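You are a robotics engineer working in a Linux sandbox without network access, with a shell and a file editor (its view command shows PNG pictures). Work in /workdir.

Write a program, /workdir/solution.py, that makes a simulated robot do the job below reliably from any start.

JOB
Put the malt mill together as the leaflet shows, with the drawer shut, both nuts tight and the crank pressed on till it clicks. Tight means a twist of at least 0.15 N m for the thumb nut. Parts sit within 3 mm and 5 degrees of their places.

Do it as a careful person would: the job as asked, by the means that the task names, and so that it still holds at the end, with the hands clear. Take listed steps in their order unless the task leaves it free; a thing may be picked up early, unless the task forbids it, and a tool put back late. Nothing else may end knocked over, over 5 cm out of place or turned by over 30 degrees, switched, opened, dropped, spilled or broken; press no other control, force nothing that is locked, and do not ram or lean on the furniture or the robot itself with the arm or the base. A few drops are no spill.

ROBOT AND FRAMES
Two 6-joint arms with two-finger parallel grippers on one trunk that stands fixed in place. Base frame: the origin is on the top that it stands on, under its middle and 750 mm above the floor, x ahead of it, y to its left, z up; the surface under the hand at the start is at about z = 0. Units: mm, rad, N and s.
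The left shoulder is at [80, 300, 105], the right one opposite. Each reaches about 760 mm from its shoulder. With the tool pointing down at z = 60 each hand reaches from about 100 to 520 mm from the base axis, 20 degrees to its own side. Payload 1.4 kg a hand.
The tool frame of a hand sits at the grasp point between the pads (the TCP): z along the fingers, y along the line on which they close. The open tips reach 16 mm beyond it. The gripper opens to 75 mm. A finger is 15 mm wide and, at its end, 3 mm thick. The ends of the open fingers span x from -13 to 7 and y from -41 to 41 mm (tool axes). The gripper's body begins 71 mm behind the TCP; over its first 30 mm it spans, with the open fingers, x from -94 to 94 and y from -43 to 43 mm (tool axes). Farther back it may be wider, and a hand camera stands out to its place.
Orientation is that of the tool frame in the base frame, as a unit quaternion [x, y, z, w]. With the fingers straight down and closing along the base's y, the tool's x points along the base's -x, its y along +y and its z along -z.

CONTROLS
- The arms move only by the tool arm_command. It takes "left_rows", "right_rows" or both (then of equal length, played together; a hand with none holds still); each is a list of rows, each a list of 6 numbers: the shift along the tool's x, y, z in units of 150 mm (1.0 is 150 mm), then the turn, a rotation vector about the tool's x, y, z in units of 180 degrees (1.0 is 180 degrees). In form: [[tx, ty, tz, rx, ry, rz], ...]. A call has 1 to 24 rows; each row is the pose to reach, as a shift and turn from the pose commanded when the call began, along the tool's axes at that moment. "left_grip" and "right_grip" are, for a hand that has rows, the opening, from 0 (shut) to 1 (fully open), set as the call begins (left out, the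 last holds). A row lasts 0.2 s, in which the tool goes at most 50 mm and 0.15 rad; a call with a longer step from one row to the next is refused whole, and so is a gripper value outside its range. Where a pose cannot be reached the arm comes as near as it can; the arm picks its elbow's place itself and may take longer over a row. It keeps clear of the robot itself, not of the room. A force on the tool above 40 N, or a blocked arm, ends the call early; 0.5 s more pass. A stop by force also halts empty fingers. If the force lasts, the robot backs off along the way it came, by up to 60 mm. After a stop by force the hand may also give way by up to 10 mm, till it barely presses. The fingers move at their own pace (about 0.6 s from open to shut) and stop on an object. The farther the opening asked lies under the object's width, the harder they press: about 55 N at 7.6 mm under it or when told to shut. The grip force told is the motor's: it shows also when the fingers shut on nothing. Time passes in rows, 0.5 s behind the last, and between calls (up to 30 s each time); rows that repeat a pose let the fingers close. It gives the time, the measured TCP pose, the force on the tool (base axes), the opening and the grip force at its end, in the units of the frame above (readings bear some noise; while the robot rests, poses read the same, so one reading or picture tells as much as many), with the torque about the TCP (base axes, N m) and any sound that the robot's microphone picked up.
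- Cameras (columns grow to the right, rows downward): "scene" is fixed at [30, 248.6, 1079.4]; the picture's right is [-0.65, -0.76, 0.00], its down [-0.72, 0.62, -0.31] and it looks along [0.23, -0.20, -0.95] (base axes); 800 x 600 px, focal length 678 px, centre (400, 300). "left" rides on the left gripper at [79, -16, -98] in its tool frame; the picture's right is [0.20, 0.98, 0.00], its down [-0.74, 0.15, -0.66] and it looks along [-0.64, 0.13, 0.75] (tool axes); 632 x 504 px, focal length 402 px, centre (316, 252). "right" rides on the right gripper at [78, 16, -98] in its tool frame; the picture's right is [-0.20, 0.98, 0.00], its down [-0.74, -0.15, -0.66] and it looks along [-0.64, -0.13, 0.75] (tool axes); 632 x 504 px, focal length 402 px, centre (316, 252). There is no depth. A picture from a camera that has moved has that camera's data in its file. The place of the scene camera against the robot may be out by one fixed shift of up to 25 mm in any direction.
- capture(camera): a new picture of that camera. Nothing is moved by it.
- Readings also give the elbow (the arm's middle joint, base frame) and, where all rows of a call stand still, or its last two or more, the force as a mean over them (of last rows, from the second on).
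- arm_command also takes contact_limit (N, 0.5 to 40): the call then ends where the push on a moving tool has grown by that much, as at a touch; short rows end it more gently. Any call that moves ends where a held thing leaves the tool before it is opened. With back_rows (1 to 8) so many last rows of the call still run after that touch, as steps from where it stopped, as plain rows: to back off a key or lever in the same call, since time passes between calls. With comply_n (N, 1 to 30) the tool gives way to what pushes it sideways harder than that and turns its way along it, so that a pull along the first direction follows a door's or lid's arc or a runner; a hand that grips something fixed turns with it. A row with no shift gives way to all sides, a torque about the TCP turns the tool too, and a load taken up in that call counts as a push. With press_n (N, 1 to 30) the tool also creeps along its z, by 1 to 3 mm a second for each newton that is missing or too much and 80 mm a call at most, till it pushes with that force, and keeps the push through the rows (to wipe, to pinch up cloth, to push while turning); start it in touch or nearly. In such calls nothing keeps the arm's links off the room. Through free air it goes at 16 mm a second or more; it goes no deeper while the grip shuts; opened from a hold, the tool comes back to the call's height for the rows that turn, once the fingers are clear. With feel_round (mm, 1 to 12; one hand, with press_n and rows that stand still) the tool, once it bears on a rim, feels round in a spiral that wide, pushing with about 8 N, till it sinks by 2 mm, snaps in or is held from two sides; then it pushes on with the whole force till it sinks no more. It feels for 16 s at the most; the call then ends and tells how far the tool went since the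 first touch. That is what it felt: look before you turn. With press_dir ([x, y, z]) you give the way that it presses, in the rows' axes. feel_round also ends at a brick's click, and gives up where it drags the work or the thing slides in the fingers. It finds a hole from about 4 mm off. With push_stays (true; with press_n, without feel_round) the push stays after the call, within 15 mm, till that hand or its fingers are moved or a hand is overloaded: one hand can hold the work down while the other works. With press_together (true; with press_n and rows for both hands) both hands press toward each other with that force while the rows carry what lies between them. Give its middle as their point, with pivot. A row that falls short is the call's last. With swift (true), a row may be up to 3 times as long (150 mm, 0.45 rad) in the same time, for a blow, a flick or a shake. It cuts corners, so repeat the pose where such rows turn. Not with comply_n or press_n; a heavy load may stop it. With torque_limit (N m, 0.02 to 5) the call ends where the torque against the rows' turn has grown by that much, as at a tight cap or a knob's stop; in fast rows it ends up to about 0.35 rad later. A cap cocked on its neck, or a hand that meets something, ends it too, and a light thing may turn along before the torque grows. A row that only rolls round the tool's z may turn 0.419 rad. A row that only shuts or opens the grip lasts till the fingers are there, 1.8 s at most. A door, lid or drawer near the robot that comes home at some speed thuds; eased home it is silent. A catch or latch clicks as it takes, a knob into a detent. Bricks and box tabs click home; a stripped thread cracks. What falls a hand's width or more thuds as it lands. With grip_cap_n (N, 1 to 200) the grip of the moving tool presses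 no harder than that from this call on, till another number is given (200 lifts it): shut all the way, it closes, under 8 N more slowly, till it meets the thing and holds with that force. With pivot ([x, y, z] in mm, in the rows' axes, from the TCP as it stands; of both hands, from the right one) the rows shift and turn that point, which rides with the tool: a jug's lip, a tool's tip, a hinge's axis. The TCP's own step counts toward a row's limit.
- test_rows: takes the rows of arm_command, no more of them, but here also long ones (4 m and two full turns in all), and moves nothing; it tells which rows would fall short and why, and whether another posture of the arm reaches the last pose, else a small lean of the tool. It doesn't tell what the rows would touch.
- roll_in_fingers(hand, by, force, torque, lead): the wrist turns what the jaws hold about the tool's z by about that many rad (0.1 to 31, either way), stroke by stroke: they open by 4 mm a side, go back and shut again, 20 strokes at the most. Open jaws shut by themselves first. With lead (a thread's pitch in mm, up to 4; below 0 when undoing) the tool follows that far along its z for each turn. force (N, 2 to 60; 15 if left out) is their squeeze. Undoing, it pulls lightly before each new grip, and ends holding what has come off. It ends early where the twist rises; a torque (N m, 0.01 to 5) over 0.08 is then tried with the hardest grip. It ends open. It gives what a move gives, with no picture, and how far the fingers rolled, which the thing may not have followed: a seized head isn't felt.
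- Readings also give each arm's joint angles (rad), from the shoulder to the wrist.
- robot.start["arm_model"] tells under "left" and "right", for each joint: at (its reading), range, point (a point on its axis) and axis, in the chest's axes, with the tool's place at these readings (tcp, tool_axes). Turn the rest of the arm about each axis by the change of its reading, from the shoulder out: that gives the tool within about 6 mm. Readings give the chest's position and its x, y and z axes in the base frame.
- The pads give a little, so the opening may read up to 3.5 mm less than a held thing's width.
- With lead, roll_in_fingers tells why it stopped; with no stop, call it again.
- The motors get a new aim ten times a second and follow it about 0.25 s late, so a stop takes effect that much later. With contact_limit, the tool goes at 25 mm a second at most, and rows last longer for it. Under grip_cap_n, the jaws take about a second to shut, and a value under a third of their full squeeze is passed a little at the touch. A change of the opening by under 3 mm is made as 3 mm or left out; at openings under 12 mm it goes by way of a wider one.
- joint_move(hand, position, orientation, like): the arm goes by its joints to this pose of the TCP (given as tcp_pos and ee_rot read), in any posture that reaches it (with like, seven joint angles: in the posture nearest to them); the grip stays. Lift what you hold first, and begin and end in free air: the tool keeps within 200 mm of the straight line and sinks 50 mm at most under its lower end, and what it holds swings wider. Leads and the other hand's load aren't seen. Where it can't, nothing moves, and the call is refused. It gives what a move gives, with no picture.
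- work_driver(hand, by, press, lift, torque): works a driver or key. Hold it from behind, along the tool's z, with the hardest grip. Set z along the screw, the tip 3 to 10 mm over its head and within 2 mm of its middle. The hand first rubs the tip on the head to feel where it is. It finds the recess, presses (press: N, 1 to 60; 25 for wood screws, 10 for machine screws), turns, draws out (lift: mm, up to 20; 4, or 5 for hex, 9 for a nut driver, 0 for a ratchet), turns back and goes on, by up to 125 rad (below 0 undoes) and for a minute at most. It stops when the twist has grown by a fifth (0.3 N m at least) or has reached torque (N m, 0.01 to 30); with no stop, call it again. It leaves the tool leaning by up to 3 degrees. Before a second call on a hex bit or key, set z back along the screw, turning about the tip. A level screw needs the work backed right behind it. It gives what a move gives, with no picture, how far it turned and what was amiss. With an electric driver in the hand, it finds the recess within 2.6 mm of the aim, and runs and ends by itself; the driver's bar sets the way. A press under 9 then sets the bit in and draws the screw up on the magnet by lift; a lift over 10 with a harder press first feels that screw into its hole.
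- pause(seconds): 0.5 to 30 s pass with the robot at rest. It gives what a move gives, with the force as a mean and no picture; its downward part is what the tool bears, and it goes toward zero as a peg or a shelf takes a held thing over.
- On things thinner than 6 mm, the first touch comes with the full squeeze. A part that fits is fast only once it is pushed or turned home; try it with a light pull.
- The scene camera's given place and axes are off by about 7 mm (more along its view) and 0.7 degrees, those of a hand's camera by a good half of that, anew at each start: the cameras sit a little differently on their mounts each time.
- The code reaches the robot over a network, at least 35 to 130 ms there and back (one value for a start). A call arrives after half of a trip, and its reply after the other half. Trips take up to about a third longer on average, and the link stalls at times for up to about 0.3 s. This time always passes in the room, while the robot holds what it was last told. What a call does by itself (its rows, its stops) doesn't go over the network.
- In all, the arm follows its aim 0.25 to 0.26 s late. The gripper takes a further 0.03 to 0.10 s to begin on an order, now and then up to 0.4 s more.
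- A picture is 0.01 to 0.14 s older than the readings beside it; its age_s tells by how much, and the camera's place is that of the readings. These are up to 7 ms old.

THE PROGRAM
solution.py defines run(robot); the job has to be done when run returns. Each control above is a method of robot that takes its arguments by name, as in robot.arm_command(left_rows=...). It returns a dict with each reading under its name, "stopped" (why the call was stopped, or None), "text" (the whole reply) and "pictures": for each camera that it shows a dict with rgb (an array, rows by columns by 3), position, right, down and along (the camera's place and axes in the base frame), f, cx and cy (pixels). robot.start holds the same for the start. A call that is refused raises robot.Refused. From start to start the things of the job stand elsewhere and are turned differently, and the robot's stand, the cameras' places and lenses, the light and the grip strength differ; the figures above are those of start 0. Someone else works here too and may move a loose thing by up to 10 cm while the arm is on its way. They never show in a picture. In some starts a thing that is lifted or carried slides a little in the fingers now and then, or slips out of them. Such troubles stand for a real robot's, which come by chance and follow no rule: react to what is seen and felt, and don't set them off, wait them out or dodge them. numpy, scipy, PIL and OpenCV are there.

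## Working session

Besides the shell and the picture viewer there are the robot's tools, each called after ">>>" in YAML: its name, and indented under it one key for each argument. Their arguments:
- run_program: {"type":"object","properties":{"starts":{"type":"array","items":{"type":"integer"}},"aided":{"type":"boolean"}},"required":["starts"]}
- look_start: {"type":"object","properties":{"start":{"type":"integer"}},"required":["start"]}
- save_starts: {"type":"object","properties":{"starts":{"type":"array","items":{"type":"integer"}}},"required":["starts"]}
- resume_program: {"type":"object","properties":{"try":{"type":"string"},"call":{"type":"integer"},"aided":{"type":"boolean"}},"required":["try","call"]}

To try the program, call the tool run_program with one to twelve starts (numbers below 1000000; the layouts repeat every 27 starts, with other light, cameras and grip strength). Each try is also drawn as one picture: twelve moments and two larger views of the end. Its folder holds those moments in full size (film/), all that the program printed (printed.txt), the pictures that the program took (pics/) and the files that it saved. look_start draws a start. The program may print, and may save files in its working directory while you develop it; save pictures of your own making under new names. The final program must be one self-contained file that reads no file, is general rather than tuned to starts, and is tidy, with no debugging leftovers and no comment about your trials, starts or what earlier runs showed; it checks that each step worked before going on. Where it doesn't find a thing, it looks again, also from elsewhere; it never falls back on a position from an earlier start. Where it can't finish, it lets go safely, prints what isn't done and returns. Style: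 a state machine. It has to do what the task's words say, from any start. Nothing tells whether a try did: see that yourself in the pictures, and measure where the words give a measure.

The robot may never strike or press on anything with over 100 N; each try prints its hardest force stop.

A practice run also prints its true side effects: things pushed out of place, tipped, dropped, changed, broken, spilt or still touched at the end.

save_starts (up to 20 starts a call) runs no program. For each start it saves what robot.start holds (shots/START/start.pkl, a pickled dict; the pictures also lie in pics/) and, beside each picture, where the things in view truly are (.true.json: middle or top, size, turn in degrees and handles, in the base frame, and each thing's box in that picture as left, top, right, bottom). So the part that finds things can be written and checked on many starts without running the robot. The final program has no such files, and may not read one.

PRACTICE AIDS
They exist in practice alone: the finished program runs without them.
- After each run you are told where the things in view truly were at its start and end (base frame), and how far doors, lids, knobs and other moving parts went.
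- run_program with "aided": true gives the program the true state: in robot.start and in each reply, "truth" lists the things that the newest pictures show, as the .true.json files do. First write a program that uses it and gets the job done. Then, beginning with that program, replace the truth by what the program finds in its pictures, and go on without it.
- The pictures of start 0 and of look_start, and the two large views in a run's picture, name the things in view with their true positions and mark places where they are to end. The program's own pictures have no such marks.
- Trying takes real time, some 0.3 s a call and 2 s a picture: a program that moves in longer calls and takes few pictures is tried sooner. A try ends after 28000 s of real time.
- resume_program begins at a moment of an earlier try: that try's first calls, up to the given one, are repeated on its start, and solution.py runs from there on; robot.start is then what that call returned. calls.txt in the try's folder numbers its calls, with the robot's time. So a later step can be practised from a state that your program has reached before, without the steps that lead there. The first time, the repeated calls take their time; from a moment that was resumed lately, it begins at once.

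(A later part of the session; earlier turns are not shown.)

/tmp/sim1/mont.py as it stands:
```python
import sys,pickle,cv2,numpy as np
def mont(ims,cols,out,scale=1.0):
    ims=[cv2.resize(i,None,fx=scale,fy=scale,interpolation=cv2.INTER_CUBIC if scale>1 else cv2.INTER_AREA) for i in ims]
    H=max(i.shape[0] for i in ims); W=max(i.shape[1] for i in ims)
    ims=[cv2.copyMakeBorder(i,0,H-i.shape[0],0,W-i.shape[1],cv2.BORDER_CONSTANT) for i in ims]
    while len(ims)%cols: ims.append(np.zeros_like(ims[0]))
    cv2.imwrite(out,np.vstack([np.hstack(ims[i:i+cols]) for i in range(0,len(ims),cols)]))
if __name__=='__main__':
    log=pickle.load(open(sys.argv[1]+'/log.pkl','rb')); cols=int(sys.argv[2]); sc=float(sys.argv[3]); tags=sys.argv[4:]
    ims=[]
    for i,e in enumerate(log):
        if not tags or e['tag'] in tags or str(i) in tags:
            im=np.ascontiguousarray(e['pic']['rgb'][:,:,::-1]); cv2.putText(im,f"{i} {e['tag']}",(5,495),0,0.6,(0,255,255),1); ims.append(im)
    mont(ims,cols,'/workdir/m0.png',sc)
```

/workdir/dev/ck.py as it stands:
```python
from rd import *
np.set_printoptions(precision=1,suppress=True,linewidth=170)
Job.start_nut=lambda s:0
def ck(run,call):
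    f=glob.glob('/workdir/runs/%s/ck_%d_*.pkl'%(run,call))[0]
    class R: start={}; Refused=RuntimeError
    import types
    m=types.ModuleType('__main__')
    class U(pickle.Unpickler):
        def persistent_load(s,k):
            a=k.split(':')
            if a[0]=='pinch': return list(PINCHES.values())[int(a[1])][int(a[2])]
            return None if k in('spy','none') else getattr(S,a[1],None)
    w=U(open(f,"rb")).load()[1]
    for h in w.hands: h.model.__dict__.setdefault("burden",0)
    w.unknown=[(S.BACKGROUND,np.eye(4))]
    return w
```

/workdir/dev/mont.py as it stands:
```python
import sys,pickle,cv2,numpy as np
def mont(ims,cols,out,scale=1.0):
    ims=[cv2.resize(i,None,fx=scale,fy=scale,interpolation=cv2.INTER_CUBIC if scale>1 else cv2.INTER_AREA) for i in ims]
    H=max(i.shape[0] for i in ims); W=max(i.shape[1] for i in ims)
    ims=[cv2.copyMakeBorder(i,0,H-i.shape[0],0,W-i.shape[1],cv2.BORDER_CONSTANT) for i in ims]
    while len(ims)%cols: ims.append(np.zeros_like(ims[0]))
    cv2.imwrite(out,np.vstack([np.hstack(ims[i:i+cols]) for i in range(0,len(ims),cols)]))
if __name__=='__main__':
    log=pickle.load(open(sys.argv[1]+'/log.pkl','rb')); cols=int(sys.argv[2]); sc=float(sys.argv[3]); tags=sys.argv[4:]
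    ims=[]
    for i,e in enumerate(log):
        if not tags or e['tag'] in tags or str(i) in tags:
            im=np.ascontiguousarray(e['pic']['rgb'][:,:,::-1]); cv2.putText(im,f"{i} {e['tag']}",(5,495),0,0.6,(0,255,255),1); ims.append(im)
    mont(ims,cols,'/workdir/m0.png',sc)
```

View /workdir/runs/062_start136/film.png

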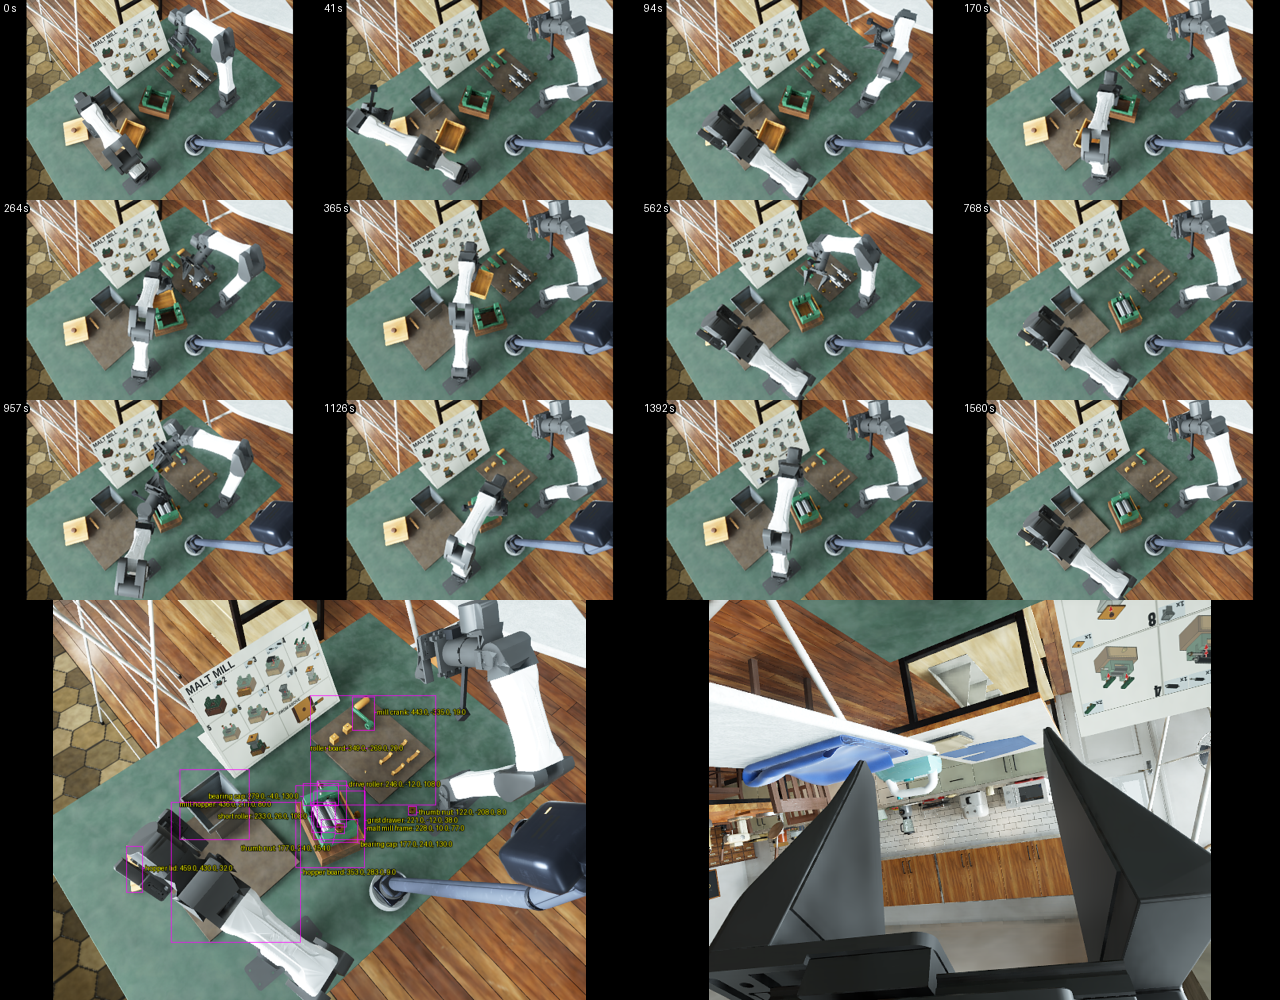

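```bash
cd /workdir; sed -n 140,160p runs/062_start136/log.txt | cut -c1-260; echo ...; sed -n 192,236p runs/062_start136/log.txt | cut -c1-260; cat dev/cs.py; cat src/dev_hooks.py | head -110
```

```text
== CK feed a bearing cap call 492 t 797 real 1049
      left -0.2 off [ 0.5  0.  -0. ] 0.3 lag [-0.3 -0.8  0.3] F [ 0. -0. -1.]
   check 1 2 [-1.  -0.   0.2 -0.1  0.7 -0.2]
== CK fetch a bearing cap call 506 t 810 real 1064
   fetch cap 2 2.1 right [ 0.  33.4 18.6] lean 15 3.0
    see 511 r crank q 0.49 a 183 slack 4.5 [ 1.4  3.6 -1.6  1.   0.  -1.2] 
    see 511 r cap 2 q 0.68 a 156 slack 5.0 [-0.5  1.5  3.5 -0.2  1.8  0. ] 
  ! 523 stopped in row 4 (right hand): the held thing left the tool; the commanded pose is now the measured one {'heard': 'thud'}
a bearing cap: the cap 2 slipped out of the fingers
    see 541 l drawer q 0.41 a 5 slack 1.4 [-0.1  0.2 -0.1 -0.   0.   0.1] BAD
    see 541 r hopper board q 0.19 a 235 slack 1.7 [-0.5 -1.  -0.7  0.  -0.  -0.1] BAD
   find cap 2 [0.55, 0.55, 0.55] [ 297. -163.   22.] [ 0.  0. -1.] 754
== CK fetch a bearing cap call 542 t 878 real 1125
   fetch cap 2 54.9 right [  0. -12.  -7.] lean 2 stopover
    see 547 r nut 1 q 0.08 a 47 slack 4.2 [ 0.5  0.1  0.6 -2.8 -1.   0. ] BAD
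    see 547 r cap 2 q 0.37 a 236 slack 3.7 [ 2.3  0.1 -2.2 -0.  -0.9  0. ] 
    see 549 r cap 2 q 0.32 a 271 slack 1.6 [ 0.6 -0.4  0.7  0.2  0.2 -0. ] 
    see 555 r cap 2 q 0.32 a 229 slack 2.9 [-0.9  0.3  0.  -1.   0.8  0.7] 
   regrasp inf stopover 53.8 passing 7.1 [ 360.  -230.    20.1] [-0.  0. -1.]
    see 563 l cap 2 q 0.56 a 132 slack 2.9 [-1.7  0.   2.1 -0.1 -0.4 -0.4] 
    see 572 l cap 2 q 0.54 a 116 slack 3.7 [-0.5  0.9 -0.6  1.2 -1.4 -0.2] 
...
== CK fetch a thumb nut call 761 t 1334 real 1772
   fetch nut 1 2.2 right [-1.4 -2.5 13. ] lean 14 4.5
    see 766 r roller board q 0.28 a 122 slack 2.4 [-0.3 -0.6  1.  -0.1  0.   0.5] 
    see 766 r nut 1 q 0.06 a 70 slack 4.2 [ 1.3  0.7  1.9  1.  -1.8 -0. ] BAD
    see 770 r nut 1 q 0.08 a 74 slack 4.4 [-1.1  0.9  0.5 -0.5 -1.   0. ] BAD
    see 777 l nut 1 q 0.03 a 70 slack 4.6 [ 0.7 -0.  -0.2  0.1  0.9 -0. ] BAD
    see 783 r nut 1 q 0.04 a 71 slack 4.5 [ 0.1 -0.   0.7  1.8 -0.8 -0. ] BAD
    see 789 l nut 1 q 0.00 a 67 slack 4.6 [-0.4  0.6 -0.2 -0.7 -0.5 -0. ] BAD
a thumb nut: the nut 1 is not where it was
    see 801 r frame q 0.28 a 94 slack 2.3 [-0.6 -0.6  0.3 -0.1  0.   0.1] BAD
    see 801 r roller board q 0.45 a 146 slack 2.5 [-0.4 -3.3 -1.4 -0.2  0.3 -0.1] 
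   find nut 1 [0.57, 0.44, 0.42] [ 122. -209.    6.] [-0. -0.  1.] 106
== CK fetch a thumb nut call 802 t 1431 real 1857
  ! 803 None {'right hand out of reach, approached as far as the arm can': "row 8 (row 8: the arm would meet the robot's body; short by 4.0 mm and 0.017 rad)"}
    see 804 r nut 1 q 0.59 a 71 slack 3.8 [ 1.   2.3 -0.7  0.5 -6.   0.2] 
a thumb nut: the nut 1 cannot be taken where it lies
== CK fetch a thumb nut call 805 t 1444 real 1877
a thumb nut: no hand can get at the nut 1
== CK fetch a thumb nut call 806 t 1457 real 1897
a thumb nut: the nut 1 cannot be taken where it lies
== CK fetch a thumb nut call 809 t 1469 real 1915
a thumb nut: no hand can get at the nut 1
== CK fetch a thumb nut call 810 t 1482 real 1936
  ! 811 None {'right hand out of reach, approached as far as the arm can': "row 10 (row 10: the arm would meet the robot's body; short by 2.0 mm and 0.052 rad)"}
    travel off 811 right 1 mm 8.0 [ 2.8  1.6 -0.8  1.4  0.9 -5.1] [ 51.  -17.4 133.7  71.9  78.4 -54.7]
  ! 812 None {'right hand out of reach, approached as far as the arm can': "row 2 (row 2: the arm would meet the robot's body; short by 2.0 mm and 0.087 rad)"}
    travel off 812 right 1 mm 7.8 [ 2.6  1.7 -0.8  1.4  0.9 -5.2] [ 51.  -17.4 133.7  71.9  78.4 -54.7]
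  ! 813 None {'right hand out of reach, approached as far as the arm can': "row 2 (row 2: the arm would meet the robot's body; short by 1.0 mm and 0.087 rad)"}
    travel off 813 right 1 mm 7.8 [ 2.6  1.7 -0.8  1.4  0.9 -5.1] [ 51.  -17.4 133.7  71.9  78.4 -54.7]
a thumb nut: the right arm was held up on its way
== CK fetch a thumb nut call 814 t 1497 real 1956
  ! 815 None {'right hand out of reach, approached as far as the arm can': "row 1 (row 1: the arm would meet the robot's body; short by 7.0 mm and 0.052 rad)"}
    travel off 815 right 26 mm 11.5 [-17.3  -1.1   1.8   2.9  -8.1 -15.9] [ 70.8 -14.6 131.1  70.4  87.3 -44. ]
  ! 816 None {'right hand out of reach, approached as far as the arm can': "row 1 (row 1: the arm would meet the robot's body; short by 8.0 mm and 0.052 rad)"}
    travel off 816 right 26 mm 11.5 [-17.3  -1.1   1.8   2.9  -8.1 -15.9] [ 70.8 -14.6 131.1  70.4  87.3 -44. ]
  ! 817 None {'right hand out of reach, approached as far as the arm can': "row 1 (row 1: the arm would meet the robot's body; short by 8.0 mm and 0.052 rad)"}
    travel off 817 right 26 mm 11.5 [-17.3  -1.    1.7   2.9  -8.1 -15.9] [ 70.8 -14.6 131.1  70.4  87.3 -44. ]
a thumb nut: the right arm was held up on its way
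== CK fetch a thumb nut call 818 t 1511 real 1977
a thumb nut: the nut 1 cannot be taken where it lies
== CK fetch a thumb nut call 822 t 1525 real 1997
a thumb nut: no hand can get at the nut 1
== CK fetch a thumb nut call 823 t 1538 real 2018
a thumb nut: the nut 1 cannot be taken where it lies
Not done: a thumb nut, the crank, the hopper, the lid.
# cases for the search benchmark: a calibrated world from a checkpoint plus pictures of the run
from ck import *
from mont import mont
def case(run,call,first,last):
    w=ck(run,call); w.robot=R0(None); w.robot.calls=0; V=[]
    for t in w.things+[h.camera for h in w.hands]: t.__dict__.setdefault('last_pose',None)
    for f in sorted(glob.glob('/workdir/runs/%s/pics/*.png'%run),key=lambda f:int(os.path.basename(f).split('_')[0])):
        b=os.path.basename(f); n=int(b.split('_')[0])
        if 'scene' in b or not first<=n<=last: continue
        h=w.hands['right' in b]; p=pic(f); V.append(S.View(h,p['rgb'],S.joints_for(h.side,S.told_camera(p)@inv(h.told_mount)),75)); V[-1].n=n
    return w,V
def show(V,p,half=30,cols=8,most=32):
    ims=[]
    for v in V:
        l=apply(inv(v.camera),np.array(p,float)); u=v.lens.pixels(l)
        if l[2]>30 and 0<u[0]<632 and 0<u[1]<504:
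            h=half*v.lens.f/l[2]; im=cv2.warpAffine(np.ascontiguousarray(v.rgb[:,:,::-1]),np.array([[80/h,0,80-u[0]*80/h],[0,80/h,80-u[1]*80/h]]),(160,160),flags=cv2.INTER_CUBIC)
            cv2.putText(im,str(v.n),(3,15),0,.5,(0,255,255),1); ims.append(im)
    print(len(ims),'of',len(V)); mont(ims[:most],cols,'/workdir/m0.png',1)
if __name__=='__main__':
    w,V=case('049_start12',595,1,54); print(w.nuts[0].pose[:3,3]); show(V,(146,-230,9))
    cv2.imwrite('/workdir/m1.png',cv2.imread('/workdir/m0.png'))
    w,V=case('049_start12',595,425,594); show(V,(146,-230,9),most=16); cv2.imwrite('/workdir/m0.png',np.vstack([cv2.imread('/workdir/m1.png'),cv2.imread('/workdir/m0.png')]))


# ======================================================================= development only
import os, pickle, sys, time, glob
np.set_printoptions(precision=1, suppress=True, linewidth=190)
class Spy:
    """Counts calls, keeps truth and a light log."""
    def __init__(s, robot):
        s.robot, s.start, s.Refused, s.calls, s.log, s.last, s.now = robot, robot.start, robot.Refused, 0, [], robot.start, []
        s.note(robot.start)
    def note(s, r):
        if r.get('truth'): s.now = r['truth']
    def __getattr__(s, name):
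        if name.startswith('__') or name in ('robot', 'now'): raise AttributeError(name)
        def call(**kw):
            r = getattr(s.robot, name)(**kw); s.calls += 1; s.note(r)
            if name not in ('test_rows', 'capture'):
                s.last = r
                extra = {a: b for a, b in r.items() if a not in s.start and not any(w in a for w in ('joints allow', 'mean force', 'stops so far', 'stopped in', 'truth'))}
                if r['stopped'] or extra: print('  !', s.calls, str(r['stopped'])[:150], str(extra)[:260])
            return r
        return call
def dev_names(w):
    return {**{id(t): ('thing', i) for i, t in enumerate(w.things)}, **{id(h.model): ('model', i) for i, h in enumerate(w.hands)}}
class DevPickler(pickle.Pickler):
    def persistent_id(s, o):
        if isinstance(o, Spy): return 'spy'
        if isinstance(o, type) and globals().get(o.__name__) is o and o.__module__ == World.__module__: return 'class:' + o.__name__
        if isinstance(o, Shape): return 'shape:' + next((k for k, v in globals().items() if v is o), '')
        if isinstance(o, Pinch): return next('pinch:%d:%d' % (i, j) for i, l in enumerate(PINCHES.values()) for j, p in enumerate(l) if p is o)
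        if isinstance(o, (View, Fit, Poke)): return 'none'
def dev_load(path, spy):
    for n in ('feed_nut', 'press_crank', 'start_nut'):
        if not hasattr(Job, n): setattr(Job, n, lambda s: 0)
    class U(pickle.Unpickler):
        def persistent_load(s, k):
            a = k.split(':')
            if a[0] == 'pinch': return list(PINCHES.values())[int(a[1])][int(a[2])]
            return spy if k == 'spy' else None if k == 'none' else globals().get(a[1])
    calls, w = U(open(path, 'rb')).load(); spy.calls = calls
    w.views = []; w.sounds = ''; w.unknown = [(BACKGROUND, np.eye(4))]
    for t in w.things + [h.camera for h in w.hands]: t.__dict__.setdefault('last_pose', None); t.__dict__.setdefault('confirmed', False)
    for h in w.hands: h.model.__dict__.setdefault('burden', 0)
    for h in w.hands: h.__dict__.pop('lag', 0)
    return w
def checkpoint(w, label):
    r = w.robot.pause(seconds=0.5); [h.take_readings(r) for h in w.hands]
    DevPickler(open('ck_%d_%.2f.pkl' % (w.robot.calls, r['t']), 'wb')).dump((w.robot.calls, w))
    print('== CK', label, 'call', w.robot.calls, 't %.0f real %.0f' % (r['t'], time.time() - T0))
def dev_world(robot, kind):
    spy = Spy(robot)
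    if robot.start['t'] < 1: return kind(spy), False
    found = []
    for f in glob.glob('/workdir/runs/*/ck_*.pkl'):
        if abs(float(f.split('_')[-1][:-4]) - robot.start['t']) < 1.5:
            w = dev_load(f, spy); found.append((sum(norm(h.told_pose[:3, 3] - robot.start[h.name + '_tcp_pos']) for h in w.hands), -os.path.getmtime(f), f))
    f = min(found)[2]; w = dev_load(f, spy); [h.take_readings(robot.start) for h in w.hands]; print('resumed', f, round(min(found)[0], 1)); return w, True
T0 = time.time(); VERBOSE = False
def dev_draw(view, solids, name, scale=2):
    im = cv2.resize(np.ascontiguousarray(view.rgb[:, :, ::-1]), None, fx=scale, fy=scale, interpolation=cv2.INTER_CUBIC)
    for k, (sh, T) in enumerate(solids):
        I = sh.seen_edges(apply(inv(T), view.camera[:3, 3])); I = I[view.unhidden(apply(T, sh.edges[I]), view.blockers(solids[:k] + solids[k + 1:] + view.intruders))]
        for p in (view.lens.pixels(apply(inv(view.camera) @ T, sh.edges[I])) + .5) * scale: cv2.circle(im, (int(p[0]), int(p[1])), 1, (0, 0, 255), -1)
    cv2.imwrite(name, im)
def dev_trace(view, thing, fit):
    w = view.hand.world
    if not w.explored: return
    if not fit.good or fit.quality < .4 or norm(fit.off[:3]) > 2.5 or norm(fit.off[3:]) > 1.5 * DEG: print('    see', w.robot.calls, view.hand.name[0], thing.name, 'q %.2f a %d slack %.1f' % (fit.quality, fit.amount, fit.slack), fit.off * np.repeat([1, 57.3], 3), '' if fit.good else 'BAD')
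    dev_draw(view, w.solids(), 'v%03d.jpg' % w.robot.calls)
    pickle.dump(dict(rgb=view.rgb, camera=view.camera, tool=view.tool, f=view.lens.f, opening=view.opening, things={t.name: t.pose for t in w.things if t.known}), open('v%03d.pkl' % w.robot.calls, 'wb'))
TRACE = dev_trace
def tr(r, n): return [(t['centre'], t['yaw'], t['tilt']) for t in r.now if n in t['name']]
def err(t, home): return log(inv(home) @ t.local) * np.repeat([1, 57.3], 3)
def lean(T): return round(np.degrees(np.arccos(np.clip(-T[2, 2], -1, 1))))
def dev_state(w):
    sys.stdout = LOG
    if w.state.__name__ in CK and not isinstance(w.robot.robot, FAKES): checkpoint(w, w.state.__name__ + ' ' + w.task.label)
CK = ('fetch', 'stand_frame', 'feed', 'fasten'); FAKES = ()
def run(robot):
    w, resumed = dev_world(robot, Job)
    if resumed: dev_renew(w)
    w.run()
def dev_renew(w):
    """New task table for an old checkpoint."""
    old, k, state, move, stood = w.tasks, w.tasks.index(w.task), w.state.__name__, w.move, w.stood_for and w.tasks.index(w.stood_for)
    w.tasks = w.list_tasks(); w.task = w.tasks[k]; w.stood_for = None if stood is None else w.tasks[stood]
    for a, b in zip(old, w.tasks): b.part, b.done, b.parts, b.fed, b.fast = a.part, a.done, a.parts, a.fed, getattr(a, 'fast', a.done)
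    w.mirages = [m for m in w.mirages if np.ndim(m[1]) == 2]; w.misses = 0; w.state = getattr(w, state); w.sounds = ''; w.fitted = [t.part for t in w.tasks if t.done]
def dev_truth(w, thing):
    if not DEEP: return ''
    w.robot.capture(camera='scene'); t = [t for t in w.robot.now if 'frame' in t['name']][0]
    return 'true %s %s %s est %s %.1f' % (t['centre'], t['yaw'], t['tilt'], thing.pose[:2, 3], log(thing.pose)[5] / DEG)
DEEP = False
def dev_found(w, thing, fits):
    thing.merits = [round(float(f.merit), 2) for f in fits[:3]]
    if not DEEP is None: print('   find', thing.name, thing.merits, *([apply(fits[0].pose, thing.shape.middle).round(), fits[0].pose[2, :3], round(fits[0].amount)] if fits else []))
def dev_travel(hand, goal):
    far, turn = gap(hand.pose, hand.model.tool(goal))
    if far > 10 or turn > 2.5 * DEG: print('    travel off', hand.world.robot.calls, hand.name, '%.0f mm %.1f' % (far, turn / DEG), (hand.model.q - goal) / DEG, goal / DEG)
class Log:
    def __init__(s): s.f, s.out = None, sys.stdout
    def write(s, t):
        s.f = s.f or open('log.txt', 'a'); s.f.write(t); s.f.flush()
        if t.startswith(('the ', 'a ', 'The', 'Not', 'Traceback')): s.out.write(t[:110] + '\n')
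    def flush(s): pass
LOG = Log()
```

```bash
cd /workdir; cat src/70_grasps.py; sed -n 1,112p src/50_motion.py
```

```text
# --------------------------------------------------------------------------------------- grasps

class Pinch:
    """One way to take a shape: at any of the points, closing along any of the axes on `width` mm.

    The fingers open by `spare` mm a side to come and by 2 mm a side to go.
    """

    def __init__(self, shape, points, axes, width, cost=0.0, spare=8, depths=(3, 8)):
        self.shape, self.points, self.axes, self.depths = shape, points, axes, depths
        self.width, self.cost = width, cost
        self.wide, self.loose, self.shut = width + 2 * spare, max(width + 4, 12), width - 2

    def tools(self):
        """The tool's poses in the shape's axes at which only the pads touch it."""
        tools = []
        for point, axis, sign in itertools.product(self.points, self.axes, (1, -1)):
            first = unit(np.cross(axis, Y if abs(axis[2]) > 0.9 else Z))
            turned = from_axes(np.cross(sign * axis, first), sign * axis, first, point) @ about(Y, np.arange(0, 360, 7.5) * DEG)
            tools += [turned @ back(depth) for depth in self.depths]
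        tools = np.concatenate(tools)
        for opening, distance, need in ((self.width + 1.5, 0, 0.2), (self.loose, 12, 1), (self.wide, 0, 2), (self.wide, 25, 2)):
            for side in SIDES.values():
                balls = hand_balls(side, round(opening))
                centres = apply(tools @ back(distance), balls[:, :3])
                tools = tools[least_gap(centres + 1000 * Z, balls[:, 3], [(self.shape, pose(1000 * Z))]) > need]
        return tools


class Poke:
    """One way to push a shape: with the tips of the shut fingers on the point, along `way`."""
    wide = loose = shut = 0
    STAND_OFF = 6

    def __init__(self, shape, point, way):
        fingers = SIGHTS[SIGHTS @ way > 0.2]
        first = unit(np.cross(fingers, (1, 2, 3)))
        tools = (from_axes(first, np.cross(fingers, first), fingers, point)[:, None] @ about(Z, np.arange(12) * PI / 6)).reshape(-1, 4, 4)
        tips = apply(tools, hand_balls(1, 0)[:12, :3]) - point - 16 * tools[:, None, :3, 2]
        first_tip = tips[np.arange(len(tips)), (tips @ way).argmax(1)]
        tools = pose(-0.5 * first_tip - (0.5 * first_tip @ way + self.STAND_OFF)[:, None] * way) @ tools @ back(16)
        balls = hand_balls(1, 0)
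        room = least_gap(apply(tools, balls[:, :3]) + 1000 * Z, balls[:, 3], [(shape, pose(1000 * Z))])
        self.tools = tools[room > self.STAND_OFF - 0.5]
        self.cost = 2 * (1 - self.tools[:, :3, 2] @ way)


POKES = {DRAWER: [Poke(DRAWER, np.array([0, -81.3, 27.1]), Y)], FRAME: [Poke(FRAME, np.array([-64, -12, 104]), X)]}
PINCHES = {
    FRAME: [Pinch(FRAME, [(x, y, 68) for x in range(-24, 25, 6) for y in (-45.5, 45.5)], [Y], 30, 0.5, spare=6, depths=[7]),
            Pinch(FRAME, [(x, y, 90) for x in (-53.2, 53.2) for y in (-12, 0, 12)], [X], 21.7, spare=7, depths=[8])],
    DRAWER: [Pinch(DRAWER, [(x, -54.2, 44) for x in (-15, 0, 15)], [Y], 7.9, depths=[3]),
             Pinch(DRAWER, [(x, y, 41) for x in (-67.7, 67.7) for y in (-35, -20)], [X], 4.8, 0.3, depths=[3]),
             Pinch(DRAWER, [(x, -54.2, 44) for x in (-50, -35, 35, 50)], [Y], 7.9, 0.8, depths=[3]),
             Pinch(DRAWER, [(x, y, 41) for x in (-67.7, 67.7) for y in (0, 20, 35)], [X], 4.8, 0.8, depths=[3]),
             Pinch(DRAWER, [(x, 51.9, 41) for x in (-45, -20, 0, 20, 45)], [Y], 4.8, 0.8, depths=[3])],
    **{shape: [Pinch(shape, [(x, 0, 0)], apply(about(X, np.arange(-2, 3) * PI / 12), Y), 31.8, abs(x) / 30, spare=6, depths=(7, 11))
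               for x in (-14, 0, 14)]
       for shape in (SHORT_ROLLER, DRIVE_ROLLER)},
    CAP: [Pinch(CAP, [(0, y, 6) for y in (-12, 12)], [X], 22, depths=(8, 11, 13)),
          Pinch(CAP, [(0, y, 6) for y in (-30, 30)], [X], 22, 0.5, depths=(8, 11, 13)),
          Pinch(CAP, [(0, y, 6) for y in (-34, 34)], [Z], 12.1, 1.0, spare=6, depths=(6, 10)),
          Pinch(CAP, [(0, 0, -11)], [Y], 43, 1.0, spare=6, depths=(9, 12))],
    NUT: [Pinch(NUT, [(0, 0, 2.4)], apply(about(Z, np.arange(12) * PI / 12), X), 21, depths=(8, 11)),
          Pinch(NUT, [(0, 0, -0.5)], apply(about(Z, np.arange(12) * PI / 12), X), 21, 1.0, depths=[12.5]),
          Pinch(NUT, [(0, 0, 0)], [Z], 15, 0.5, spare=6, depths=[11])],
    CRANK: [Pinch(CRANK, [(16.3, 0, -24)], [X], 6.6, spare=5, depths=(7, 10)),
            Pinch(CRANK, [(16.3, 0, -40)], [X], 6.6, 0.5, spare=5, depths=(7, 10)),
            Pinch(CRANK, [(42, 0, -73.2)], [Z], 22, 1.5),
            Pinch(CRANK, [(10, 0, 0)], [Y], 22, 3.0, depths=[11])],
    HOPPER: [Pinch(HOPPER, [(x, y, 134) for x in (-58.3, 58.3) for y in (-15, 0, 15)], [X], 3.3, depths=[7]),
             Pinch(HOPPER, [(x, y, 134) for x in (-15, 0, 15) for y in (-58.3, 58.3)], [Y], 3.3, depths=[7]),
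             Pinch(HOPPER, [(0, y, 10) for y in (-38.4, 38.4)], [Y], 3.3, 2.0, depths=[7])],
    LID: [Pinch(LID, [(0, 0, 25.3)], apply(about(Z, np.arange(12) * PI / 12), X), 22.8, depths=(5, 9)),
          Pinch(LID, apply(QUARTER_TURNS, np.array([50, 0, 0.9])), [Z], 14.2, 2.0, spare=6, depths=[8])],
}


class Seat:
    """Where a thing is to go: any of the `poses` on `base` (None for the table), at their costs.

    It comes in straight from the shift `way`, and may be let go short of home by any of `shorts` mm.
    `detours` are further poses, in its own axes at home, through which the hand must be able to take it;
    `lean` is the most that the tool may lean there.
    """

    def __init__(self, base, poses, way, shorts=(0,), costs=0, detours=(), lean=PI):
        self.base, self.poses, self.shorts, self.lean = base, np.reshape(poses, (-1, 4, 4)), np.array(shorts, float), lean
        self.length, self.out = norm(np.array(way, float)), unit(np.array(way, float))
        self.costs, self.detours = np.broadcast_to(costs, len(self.poses)), np.reshape(detours, (-1, 4, 4))

    @property
    def way_in(self):
        return -(self.base.pose[:3, :3] @ self.out if self.base else self.out)

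    def along(self, homes, distances):
        """The thing's poses on the table when it is that far from home."""
        poses = pose(np.multiply.outer(distances, self.out)) @ homes
        return self.base.pose @ poses if self.base else poses

    def thinned(self):
        """The same with only some of the cheapest poses."""
        rows = np.argsort(self.costs)[:120:3]
        return Seat(self.base, self.poses[rows], self.length * self.out, self.shorts, self.costs[rows])


Move = collections.namedtuple("Move", "cost hand pinch grasp home short")
NO_MOVE = Move(np.inf, *[None] * 5)
APPROACH, LIFT, RETREAT = 50, 35, 30
REGRASP_COST, NO_WAY = 3, 50


def cheapest(moves):
    return min(moves, key=lambda move: move.cost, default=NO_MOVE)


def strain(hand, tools):
    """A cost for each row of tool poses, from their lean and the joints' room, and the postures."""
    q = hand.model.solve(tools)
    room = joint_room(q).min(-1)
    lean = np.arccos(np.clip(-tools[..., 0, 2, 2], -1, 1))
    reach = np.maximum(norm(tools[..., 0, :2, 3] - LINK_ENDS[0, :2] * (1, hand.side)) - 350, 0)
    return np.where(room > JOINT_SPARE, 0.6 * lean ** 2 + reach / 300 + 0.06 / np.maximum(room, JOINT_SPARE), np.inf), q


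def crowding(hand, q, opening, ignore, need):
    """A cost for each row of postures, from how near the hand comes to other things."""
    room = hand.clearance(q.reshape(-1, 6), opening, [*ignore, hand.other]).reshape(q.shape[:-1]).min(-1)
    return np.where(room > need, 2 / np.clip(room, 0.8, 8), np.inf)


def approach_path(tools):
    return np.stack([tools, tools @ back(15), tools @ back(APPROACH), pose(LIFT * Z) @ tools], -3)


def pick_costs(hand, thing, pinch, tools, need=1.2):
    """What it costs to take the thing with the tool at each of these poses."""
    costs, q = strain(hand, approach_path(tools))
    for postures, opening in ((q[:, :3], pinch.wide), (q[:, :1], pinch.shut)):
        rows = np.isfinite(costs)
        if rows.any():
            costs[rows] += crowding(hand, postures[rows], opening, [thing], need) / 2
    return costs


def placings(hand, thing, pinch, grasps, costs, seat, slack=0.0, need=0.8):
    """For each grasp, which costs `costs` to begin with, the cheapest Move that ends at the seat.

    Moves that would cost `slack` more than the best one are passed over.
    """
    homes, shorts = (a.ravel() for a in np.meshgrid(np.arange(len(seat.poses)), seat.shorts))
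    distances = shorts[:, None] + np.outer(seat.length - shorts, [0, 0.25, 0.6, 1])
    path = np.concatenate([seat.along(seat.poses[homes, None], distances), seat.along(seat.poses[homes, None], 0) @ seat.detours], 1)
    fixed = seat.costs[homes] + 4 * (shorts - shorts.min()) / seat.length
    if seat.base:
        points = apply(path, thing.shape.skin[::3]).reshape(len(path), -1, 3)
        fixed[least_gap(points, np.zeros(points.shape[1]), hand.world.solids(but=[thing, *hand.world.mill])) < 0] = np.inf

    def postures(g, t):
        tools = path[t] @ grasps[g, None]
        costs, q = strain(hand, np.concatenate([tools, tools[:, :1] @ back(RETREAT)], 1))
        return np.where(-tools[:, 0, 2, 2] >= np.cos(seat.lean), costs, np.inf), q

    least = np.add.outer(costs, fixed)
    for pairs in np.array_split(np.argwhere(np.isfinite(least)), least.size // 8000 + 1):
        if len(pairs):
            least[*pairs.T] += postures(*pairs.T)[0]
    order = np.argsort(least, axis=None)[:min(np.isfinite(least).sum(), 2400)]
    total = np.full(least.shape, np.inf)
    for k in range(0, len(order), 80):
        g, t = np.unravel_index(order[k:k + 80], least.shape)
        if least[g[0], t[0]] + 0.5 > total.min() + slack:
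            break
        q = postures(g, t)[1]
        crowded = crowding(hand, q, pinch.loose, [thing], need) + crowding(hand, q[:, :1], pinch.shut, [thing], need)
        total[g, t] = least[g, t] + crowded / 2
    return [Move(row[t], hand, pinch, grasp, seat.poses[homes[t]], shorts[t]) for row, t, grasp in zip(total, total.argmin(1), grasps)]


def plan(hands, thing, seat, ways=PINCHES):
    """The cheapest way to take the thing to the seat in one grasp; its cost is inf if there is none."""
    best = NO_MOVE
    for pinch, hand in itertools.product(ways[thing.shape], hands):
        costs = pick_costs(hand, thing, pinch, thing.pose @ pinch.tools) + pinch.cost
        rows = costs < best.cost - 0.5
        if rows.any():
            best = cheapest([best, *placings(hand, thing, pinch, pinch.tools[rows], costs[rows], seat)])
    return best


def plan_held(hand, seat):
    """The cheapest way to the seat for what the hand holds."""
    return placings(hand, hand.load, hand.pinch, inv(hand.load.local)[None], np.zeros(1), seat, need=-0.7)[0]


def stopovers(hands, thing, rests, seat):
    """A seat of poses at which to put the thing down, each costed by the rest of the way from there, in however many more grasps.

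    `rests` has a row of poses for each side that the thing can lie on.
    """
    # A nut may be let go tipped, which lets the hand turn it farther over; it then drops flat.
    tips = np.array([0, -1, 1] if thing.shape is NUT else [0])
    square = np.abs(rests[:, :, 2, :3]).max(-1) > 0.99
    rests = rests @ about(Y, 21 * DEG * tips[:, None, None] * square)
    lowest = apply(rests, thing.shape.corners)[..., 2].min(-1)
    rests[..., 2, 3] += lowest[0] - lowest
    solids, taking, placing = hands[0].world.solids(but=[thing]), [], []
    for pinch, hand in itertools.product(PINCHES[thing.shape], hands):
        balls = roomy_balls(hand.side, pinch.wide)
        some = balls[(balls[:, 3] > 8) | (np.arange(len(balls)) % 5 == 0)]
        tools = pinch.tools if thing.shape is not NUT else pinch.tools[np.abs(pinch.tools[:, 1:3, 1]).max(1) > 0.999]
        costs = np.full((*rests.shape[:3], len(tools)), np.inf)
        for k in np.ndindex(rests.shape[:2]):
            room = least_gap(apply(pose(-lowest[0, k[1], 0] * Z) @ rests[k][0] @ tools, balls[:, :3]), balls[:, 3], [])
            poses = rests[k][:, None] @ tools[room > 1.5]
            cost = strain(hand, approach_path(poses))[0] + 2 / np.minimum(room[room > 1.5], 8)
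            rows = np.isfinite(cost)
            cost[rows] += np.where(least_gap(apply(poses[rows], some[:, :3]), some[:, 3], solids) > 1.5, 0, np.inf)
            costs[k][:, room > 1.5] = cost
        rows = np.isfinite(costs).any((0, 1, 2))
        if rows.any():
            taking.append(costs[..., rows].reshape(len(tips), -1, rows.sum()) + pinch.cost)
            placing += [move.cost for move in placings(hand, thing, pinch, tools[rows], np.zeros(rows.sum()), seat, slack=2)]
    taking = np.concatenate(taking, 2) + 0.7 * (rests[0, :, :, 2, 2] < 0.99).reshape(-1, 1)
    onward = (taking[0] + placing).min(1)
    for _ in range(3):
        onward = np.minimum(onward, (taking[0] + (taking + onward[:, None]).min((0, 1))).min(1) + REGRASP_COST)
    return Seat(None, rests, 25 * Z, costs=np.add.outer(0.5 * np.abs(tips), np.minimum(onward, NO_WAY) + REGRASP_COST).ravel())


Handover = collections.namedtuple("Handover", "cost giving taking place")
NO_HANDOVER = Handover(np.inf, NO_MOVE, NO_MOVE, None)
MEETING_LOW, MEETING_HIGH = (200, -120, 200), (420, 120, 380)
HANDS_APART = 30


def handover(thing, holds, seat):
    """The cheapest way to pass the thing in mid-air from one of the `holds`, Moves of one hand, to the other hand and so to the seat."""
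    def few(moves):
        moves = sorted((move for move in moves if np.isfinite(move.cost)), key=lambda move: move.cost)
        return moves[:40] + moves[40:240:5]

    def hands_at(moves):
        balls = np.array([hand_balls(move.hand.side, round(move.pinch.wide)) for move in moves])
        balls = balls[:, (balls[0, :, 3] > 0) | (np.arange(balls.shape[1]) % 3 == 0)]
        return apply(np.array([move.grasp for move in moves]), balls[..., :3]), balls[0, :, 3]

    holds, best = few(holds), NO_HANDOVER
    takes = holds and few(move for pinch in PINCHES[thing.shape] for move in
                          placings(holds[0].hand.other, thing, pinch, pinch.tools, np.full(len(pinch.tools), pinch.cost), seat, 3))
    if not takes:
        return best
    (centres, radii), theirs = hands_at(holds), hands_at(takes)
    apart = np.array([ball_gap(own[None], radii, *theirs) for own in centres])
    costs = np.add.outer([move.cost for move in holds], [move.cost for move in takes]) + REGRASP_COST
    costs += np.where(apart > HANDS_APART, 10 / np.maximum(apart - HANDS_APART + 5, 5), np.inf)
    places = pose(RANDOM.uniform(MEETING_LOW, MEETING_HIGH, (3000, 3)), Rotation.from_quat(RANDOM.normal(size=(3000, 4))).as_rotvec())
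    for k in np.argsort(costs, axis=None)[:20]:
        pair = holds[k // len(takes)], takes[k % len(takes)]
        if costs.flat[k] + 0.5 > best.cost:
            break
        postures = [move.hand.model.solve(places[:, None] @ move.grasp @ back(np.array([0, APPROACH]))) for move in pair]
        room = np.minimum(*(joint_room(q).min(1) for q in postures))
        rows = np.argsort(-room)[:min((room > 0.1).sum(), 20)]
        if len(rows):
            free = np.minimum(*(move.hand.clearance(q[rows, 0], move.pinch.wide, [thing, move.hand.other])
                                for move, q in zip(pair, postures)))
            arms = [move.hand.balls(q[rows, 0], move.pinch.wide) for move, q in zip(pair, postures)]
            more = np.where((free > 2 * FREE) & (ball_gap(*arms[0], *arms[1]) > HANDS_APART - 6), 0.1 / room[rows], np.inf)
            best = cheapest([best, Handover(costs.flat[k] + more.min(), *pair, places[rows[more.argmin()]])])
    return best


def plan_handover(hand, thing, seat):
    """The Move with which this hand best picks the thing up for the other to take it on, costed to the seat."""
    best = handover(thing, [Move(cost + pinch.cost, hand, pinch, grasp, None, 0) for pinch in PINCHES[thing.shape]
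                            for cost, grasp in zip(pick_costs(hand, thing, pinch, thing.pose @ pinch.tools), pinch.tools)], seat)
    return best.giving._replace(cost=best.cost)


# --------------------------------------------------------------------------------------- motion

FAR = 40          # clearances beyond this are not worked out
FREE = 10         # the least clearance in free air
ROOMY = 32        # the clearance kept where it can be had, as the soft joints stray from their way
BODY_SPARE = 16   # the robot keeps its hands, as it reads them, this far from its body
JOINT_SPARE = 0.03
JOINT_STEPS = np.array([45, 45, 35, 25, 20, 12])      # a way is checked so many times for each rad of a joint


class Hand:
    """One arm with its gripper and camera."""

    def __init__(self, world, name):
        self.world, self.name, self.side = world, name, SIDES[name]
        self.model = ArmModel(world.belief, self.side, np.zeros(6))
        self.take_readings(world.robot.start)
        self.told_mount = inv(self.told_pose) @ told_camera(world.robot.start["pictures"][name])
        self.camera = Thing(world.belief, name + " camera", None, self.model, self.told_mount, spread((2.7, 2.7, 5), 0.3 * DEG))
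        self.lens = Lens(world.robot.start["pictures"][name])
        self.load, self.pinch, self.aim, self.spring, self.stopped = None, None, self.q, np.zeros(6), None

    @property
    def pose(self):
        return self.model.pose

    @property
    def other(self):
        return next(hand for hand in self.world.hands if hand is not self)

    @property
    def lag(self):
        """How far the TCP trails its aim."""
        return (links(self.side, self.q + self.spring)[-1] - links(self.side, self.q)[-1])[:3, 3]

    def take_readings(self, reply):
        self.told_pose = links(self.side, np.delete(reply[self.name + "_joint angles"], 2))[-1]
        self.told_pose[:3, 3] = reply[self.name + "_tcp_pos"]
        self.q = joints_for(self.side, self.told_pose)
        self.model.set_joints(self.q)
        self.opening = reply[self.name + "_gripper_width"]
        self.force = np.array(reply.get(self.name + "_mean force", reply[self.name + "_contact_force"]))
        self.torque = np.array(reply[self.name + "_ft_torque"])

    # ---- what is in the way

    def balls(self, q, opening=None):
        """Centres and radii of balls that cover the arm."""
        chain = self.model.links(q)
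        hand = roomy_balls(self.side, self.opening if opening is None else opening)
        arm = np.stack([apply(chain[link], np.array(point)) for link, point, _ in ARM_BALLS], -2)
        radii = np.r_[hand[:, 3], [radius + 5 for _, _, radius in ARM_BALLS]]
        return np.concatenate([apply(chain[-1], hand[:, :3]), arm], -2), radii

    def gaps(self, q, opening=None, ignore=()):
        """For each of the postures q, the arm's least gaps to the things, to unexplored space and to the robot."""
        centres, radii = self.balls(q, opening)
        outer, upper = slice(0, -len(ARM_BALLS)), slice(-len(ARM_BALLS), 5 - len(ARM_BALLS))
        big = radii > 8
        as_read = apply(pose(1000 * Z) @ links(self.side, q)[-1] @ inv(self.model.tool(q)), centres[:, outer])
        robot = np.minimum(least_gap(as_read, radii[outer] + BODY_SPARE, [(FIXTURES, pose(1000 * Z))]),
                           ball_gap(centres[:, outer][:, big[outer]], radii[outer][big[outer]], centres[:, upper], radii[upper]))
        if self.other not in ignore:
            theirs, their_radii = self.other.balls(self.other.q[None])
            mine, those = big | (np.arange(len(radii)) % 7 == 0), (their_radii > 8) | (np.arange(len(their_radii)) % 7 == 0)
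            robot = np.minimum(robot, ball_gap(centres[:, mine], radii[mine], theirs[:, those], their_radii[those]) - 25)
        things = least_gap(centres, radii, self.world.solids(but=[*ignore, self.load]))
        roving = np.delete(np.arange(len(radii)), [upper.start, upper.start + 1])      # the others stay by the shoulder
        return np.stack([things, least_gap(centres[:, roving], radii[roving], self.world.unknown), robot], -1)

    def clearance(self, q, opening=None, ignore=()):
        return self.gaps(q, opening, ignore)[:, ::2].min(1)

    def room(self, q):
        """The gaps in free air: these count the load too, and keep the wrist in front of the shoulder."""
        gaps, chain = self.gaps(q), links(self.side, q)
        gaps[:, 2] = np.minimum(gaps[:, 2], (inv(chain[0]) @ chain[4])[:, 0, 3] - 30)
        if self.load:
            points = apply(self.model.tool(q) @ self.load.local, self.load.shape.skin)
            theirs, radii = self.other.balls(self.other.q[None])
            solids = self.world.solids(but=[self.load]) + [(FIXTURES, np.eye(4))]
            gaps[:, 0] = np.minimum(gaps[:, 0], least_gap(points, np.zeros(points.shape[1]), solids))
            gaps[:, 2] = np.minimum(gaps[:, 2], ball_gap(points[:, ::9], 0, theirs[:, radii > 8], radii[radii > 8]))
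        return gaps

    def shifted(self, q, shift):
        """A posture near q that has the TCP about that far off."""
        nudges = np.eye(6)[:3] * 0.01
        slope = (links(self.side, q + nudges)[-1] - links(self.side, q)[-1])[:, :3, 3]
        return q + np.linalg.solve(slope @ slope.T + 0.1 * np.eye(3), slope @ shift) @ nudges

    def route(self, goal):
        """Postures that lead to `goal` through free air, by a short way that keeps well clear of things and the load low."""
        ends = np.array([self.q, goal])
        least, rise = np.array([FREE, FREE, 3]), np.array([30, 40, 10])      # from a tight end, the gaps must grow by `rise` a rad
        end_room = np.minimum(self.room(ends) - 2.5, least)

        def tolls(q):
            room = self.room(q)
            need = np.minimum(least, (end_room + rise * norm(q[:, None] - ends)[..., None]).min(1))
            tight = np.maximum(ROOMY - (room + (0, 0, 14)).min(1), 0) / (ROOMY - FREE)
            height = apply(self.model.tool(q) @ self.load.local, self.load.shape.corners)[..., 2].min(1) if self.load else 0
            return np.where((room >= need).all(1), (1 + height / 100) ** 2 * (1 + 10 * tight ** 2), np.inf)

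        def effort(a, b, most=np.inf):
            """What the straight way from a to b costs; inf if it is barred or costs more than `most`."""
            steps, total = np.linspace(a, b, int(np.abs(b - a) @ JOINT_STEPS) + 2), 0
            batches = min(3, len(steps) // 15 + 1)
            for k in range(batches):
                total += tolls(steps[k::batches]).sum() * stride(a, b) / len(steps)
```

```bash
cd /workdir; cat dev/ck.py; grep -n "FIXTURES\|ARM_BALLS\|LINK_ENDS =\|JOINT_LOW\|JOINT_HIGH\|def joint_room\|LIMITS" src/[0-4]*.py | cut -c1-200; sed -n '/^FIXTURES/,/^$/p' src/20_shapes.py;  sed -n '/^ARM_BALLS/,/^$/p' src/20_shapes.py; ls runs/062_start136/ck_*
```

```text
from rd import *
np.set_printoptions(precision=1,suppress=True,linewidth=170)
Job.start_nut=lambda s:0
def ck(run,call):
    f=glob.glob('/workdir/runs/%s/ck_%d_*.pkl'%(run,call))[0]
    class R: start={}; Refused=RuntimeError
    import types
    m=types.ModuleType('__main__')
    class U(pickle.Unpickler):
        def persistent_load(s,k):
            a=k.split(':')
            if a[0]=='pinch': return list(PINCHES.values())[int(a[1])][int(a[2])]
            return None if k in('spy','none') else getattr(S,a[1],None)
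    w=U(open(f,"rb")).load()[1]
    for h in w.hands: h.model.__dict__.setdefault("burden",0)
    w.unknown=[(S.BACKGROUND,np.eye(4))]
    return w
src/10_geometry.py:126:JOINT_LOW = np.array([-2.583, -1.536, 0.035, -1.536, 0.035, -2.059])
src/10_geometry.py:127:JOINT_HIGH = np.array([3.019, 2.059, 3.054, 1.536, 3.107, 2.059])
src/10_geometry.py:129:LINK_ENDS = np.array([(60, 300, 105), (20, 0, 0), (0, 0, 264), (-60, 0, 245), (0, 0, 74), (0, 0, 0)])
src/10_geometry.py:165:def joint_room(q):
src/10_geometry.py:167:    return np.nan_to_num(np.minimum(q - JOINT_LOW, JOINT_HIGH - q).min(-1), nan=-1)
src/20_shapes.py:214:FIXTURES = Shape([rod("z", [(0, 55), (900, 55)], ROBOT)]
src/20_shapes.py:261:ARM_BALLS = ([(1, (0, 0, z), 42) for z in (60, 110, 160, 210, 264)] + [(2, (-60, 0, z), 38) for z in (45, 95, 145, 195, 245)]
FIXTURES = Shape([rod("z", [(0, 55), (900, 55)], ROBOT)]
                 + mirrored([rod("z", [(0, 45), (130, 45)], ROBOT, (60, 300)), box((20, 100), (195, 405), (0, 22), ROBOT)], Y),
                 step=50)

ARM_BALLS = ([(1, (0, 0, z), 42) for z in (60, 110, 160, 210, 264)] + [(2, (-60, 0, z), 38) for z in (45, 95, 145, 195, 245)]
             + [(3, (x, 0, 70), 36) for x in (-35, 0, 35)])
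runs/062_start136/ck_106_212.60.pkl
runs/062_start136/ck_107_214.40.pkl
runs/062_start136/ck_136_252.30.pkl
runs/062_start136/ck_161_294.90.pkl
runs/062_start136/ck_191_347.40.pkl
runs/062_start136/ck_218_384.10.pkl
runs/062_start136/ck_233_407.70.pkl
runs/062_start136/ck_270_461.80.pkl
runs/062_start136/ck_281_481.70.pkl
runs/062_start136/ck_315_532.30.pkl
runs/062_start136/ck_334_576.80.pkl
runs/062_start136/ck_359_609.50.pkl
runs/062_start136/ck_387_647.30.pkl
runs/062_start136/ck_413_679.70.pkl
runs/062_start136/ck_442_728.00.pkl
runs/062_start136/ck_468_760.00.pkl
runs/062_start136/ck_492_797.10.pkl
runs/062_start136/ck_506_809.90.pkl
runs/062_start136/ck_542_877.90.pkl
runs/062_start136/ck_588_995.90.pkl
runs/062_start136/ck_58_139.60.pkl
runs/062_start136/ck_612_1041.30.pkl
runs/062_start136/ck_643_1087.70.pkl
runs/062_start136/ck_658_1105.60.pkl
runs/062_start136/ck_761_1333.50.pkl
runs/062_start136/ck_802_1430.60.pkl
runs/062_start136/ck_805_1444.20.pkl
runs/062_start136/ck_806_1457.20.pkl
runs/062_start136/ck_809_1469.00.pkl
runs/062_start136/ck_810_1482.30.pkl
runs/062_start136/ck_814_1497.40.pkl
runs/062_start136/ck_818_1511.20.pkl
runs/062_start136/ck_822_1524.80.pkl
runs/062_start136/ck_823_1538.20.pkl
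runs/062_start136/ck_86_187.70.pkl
```

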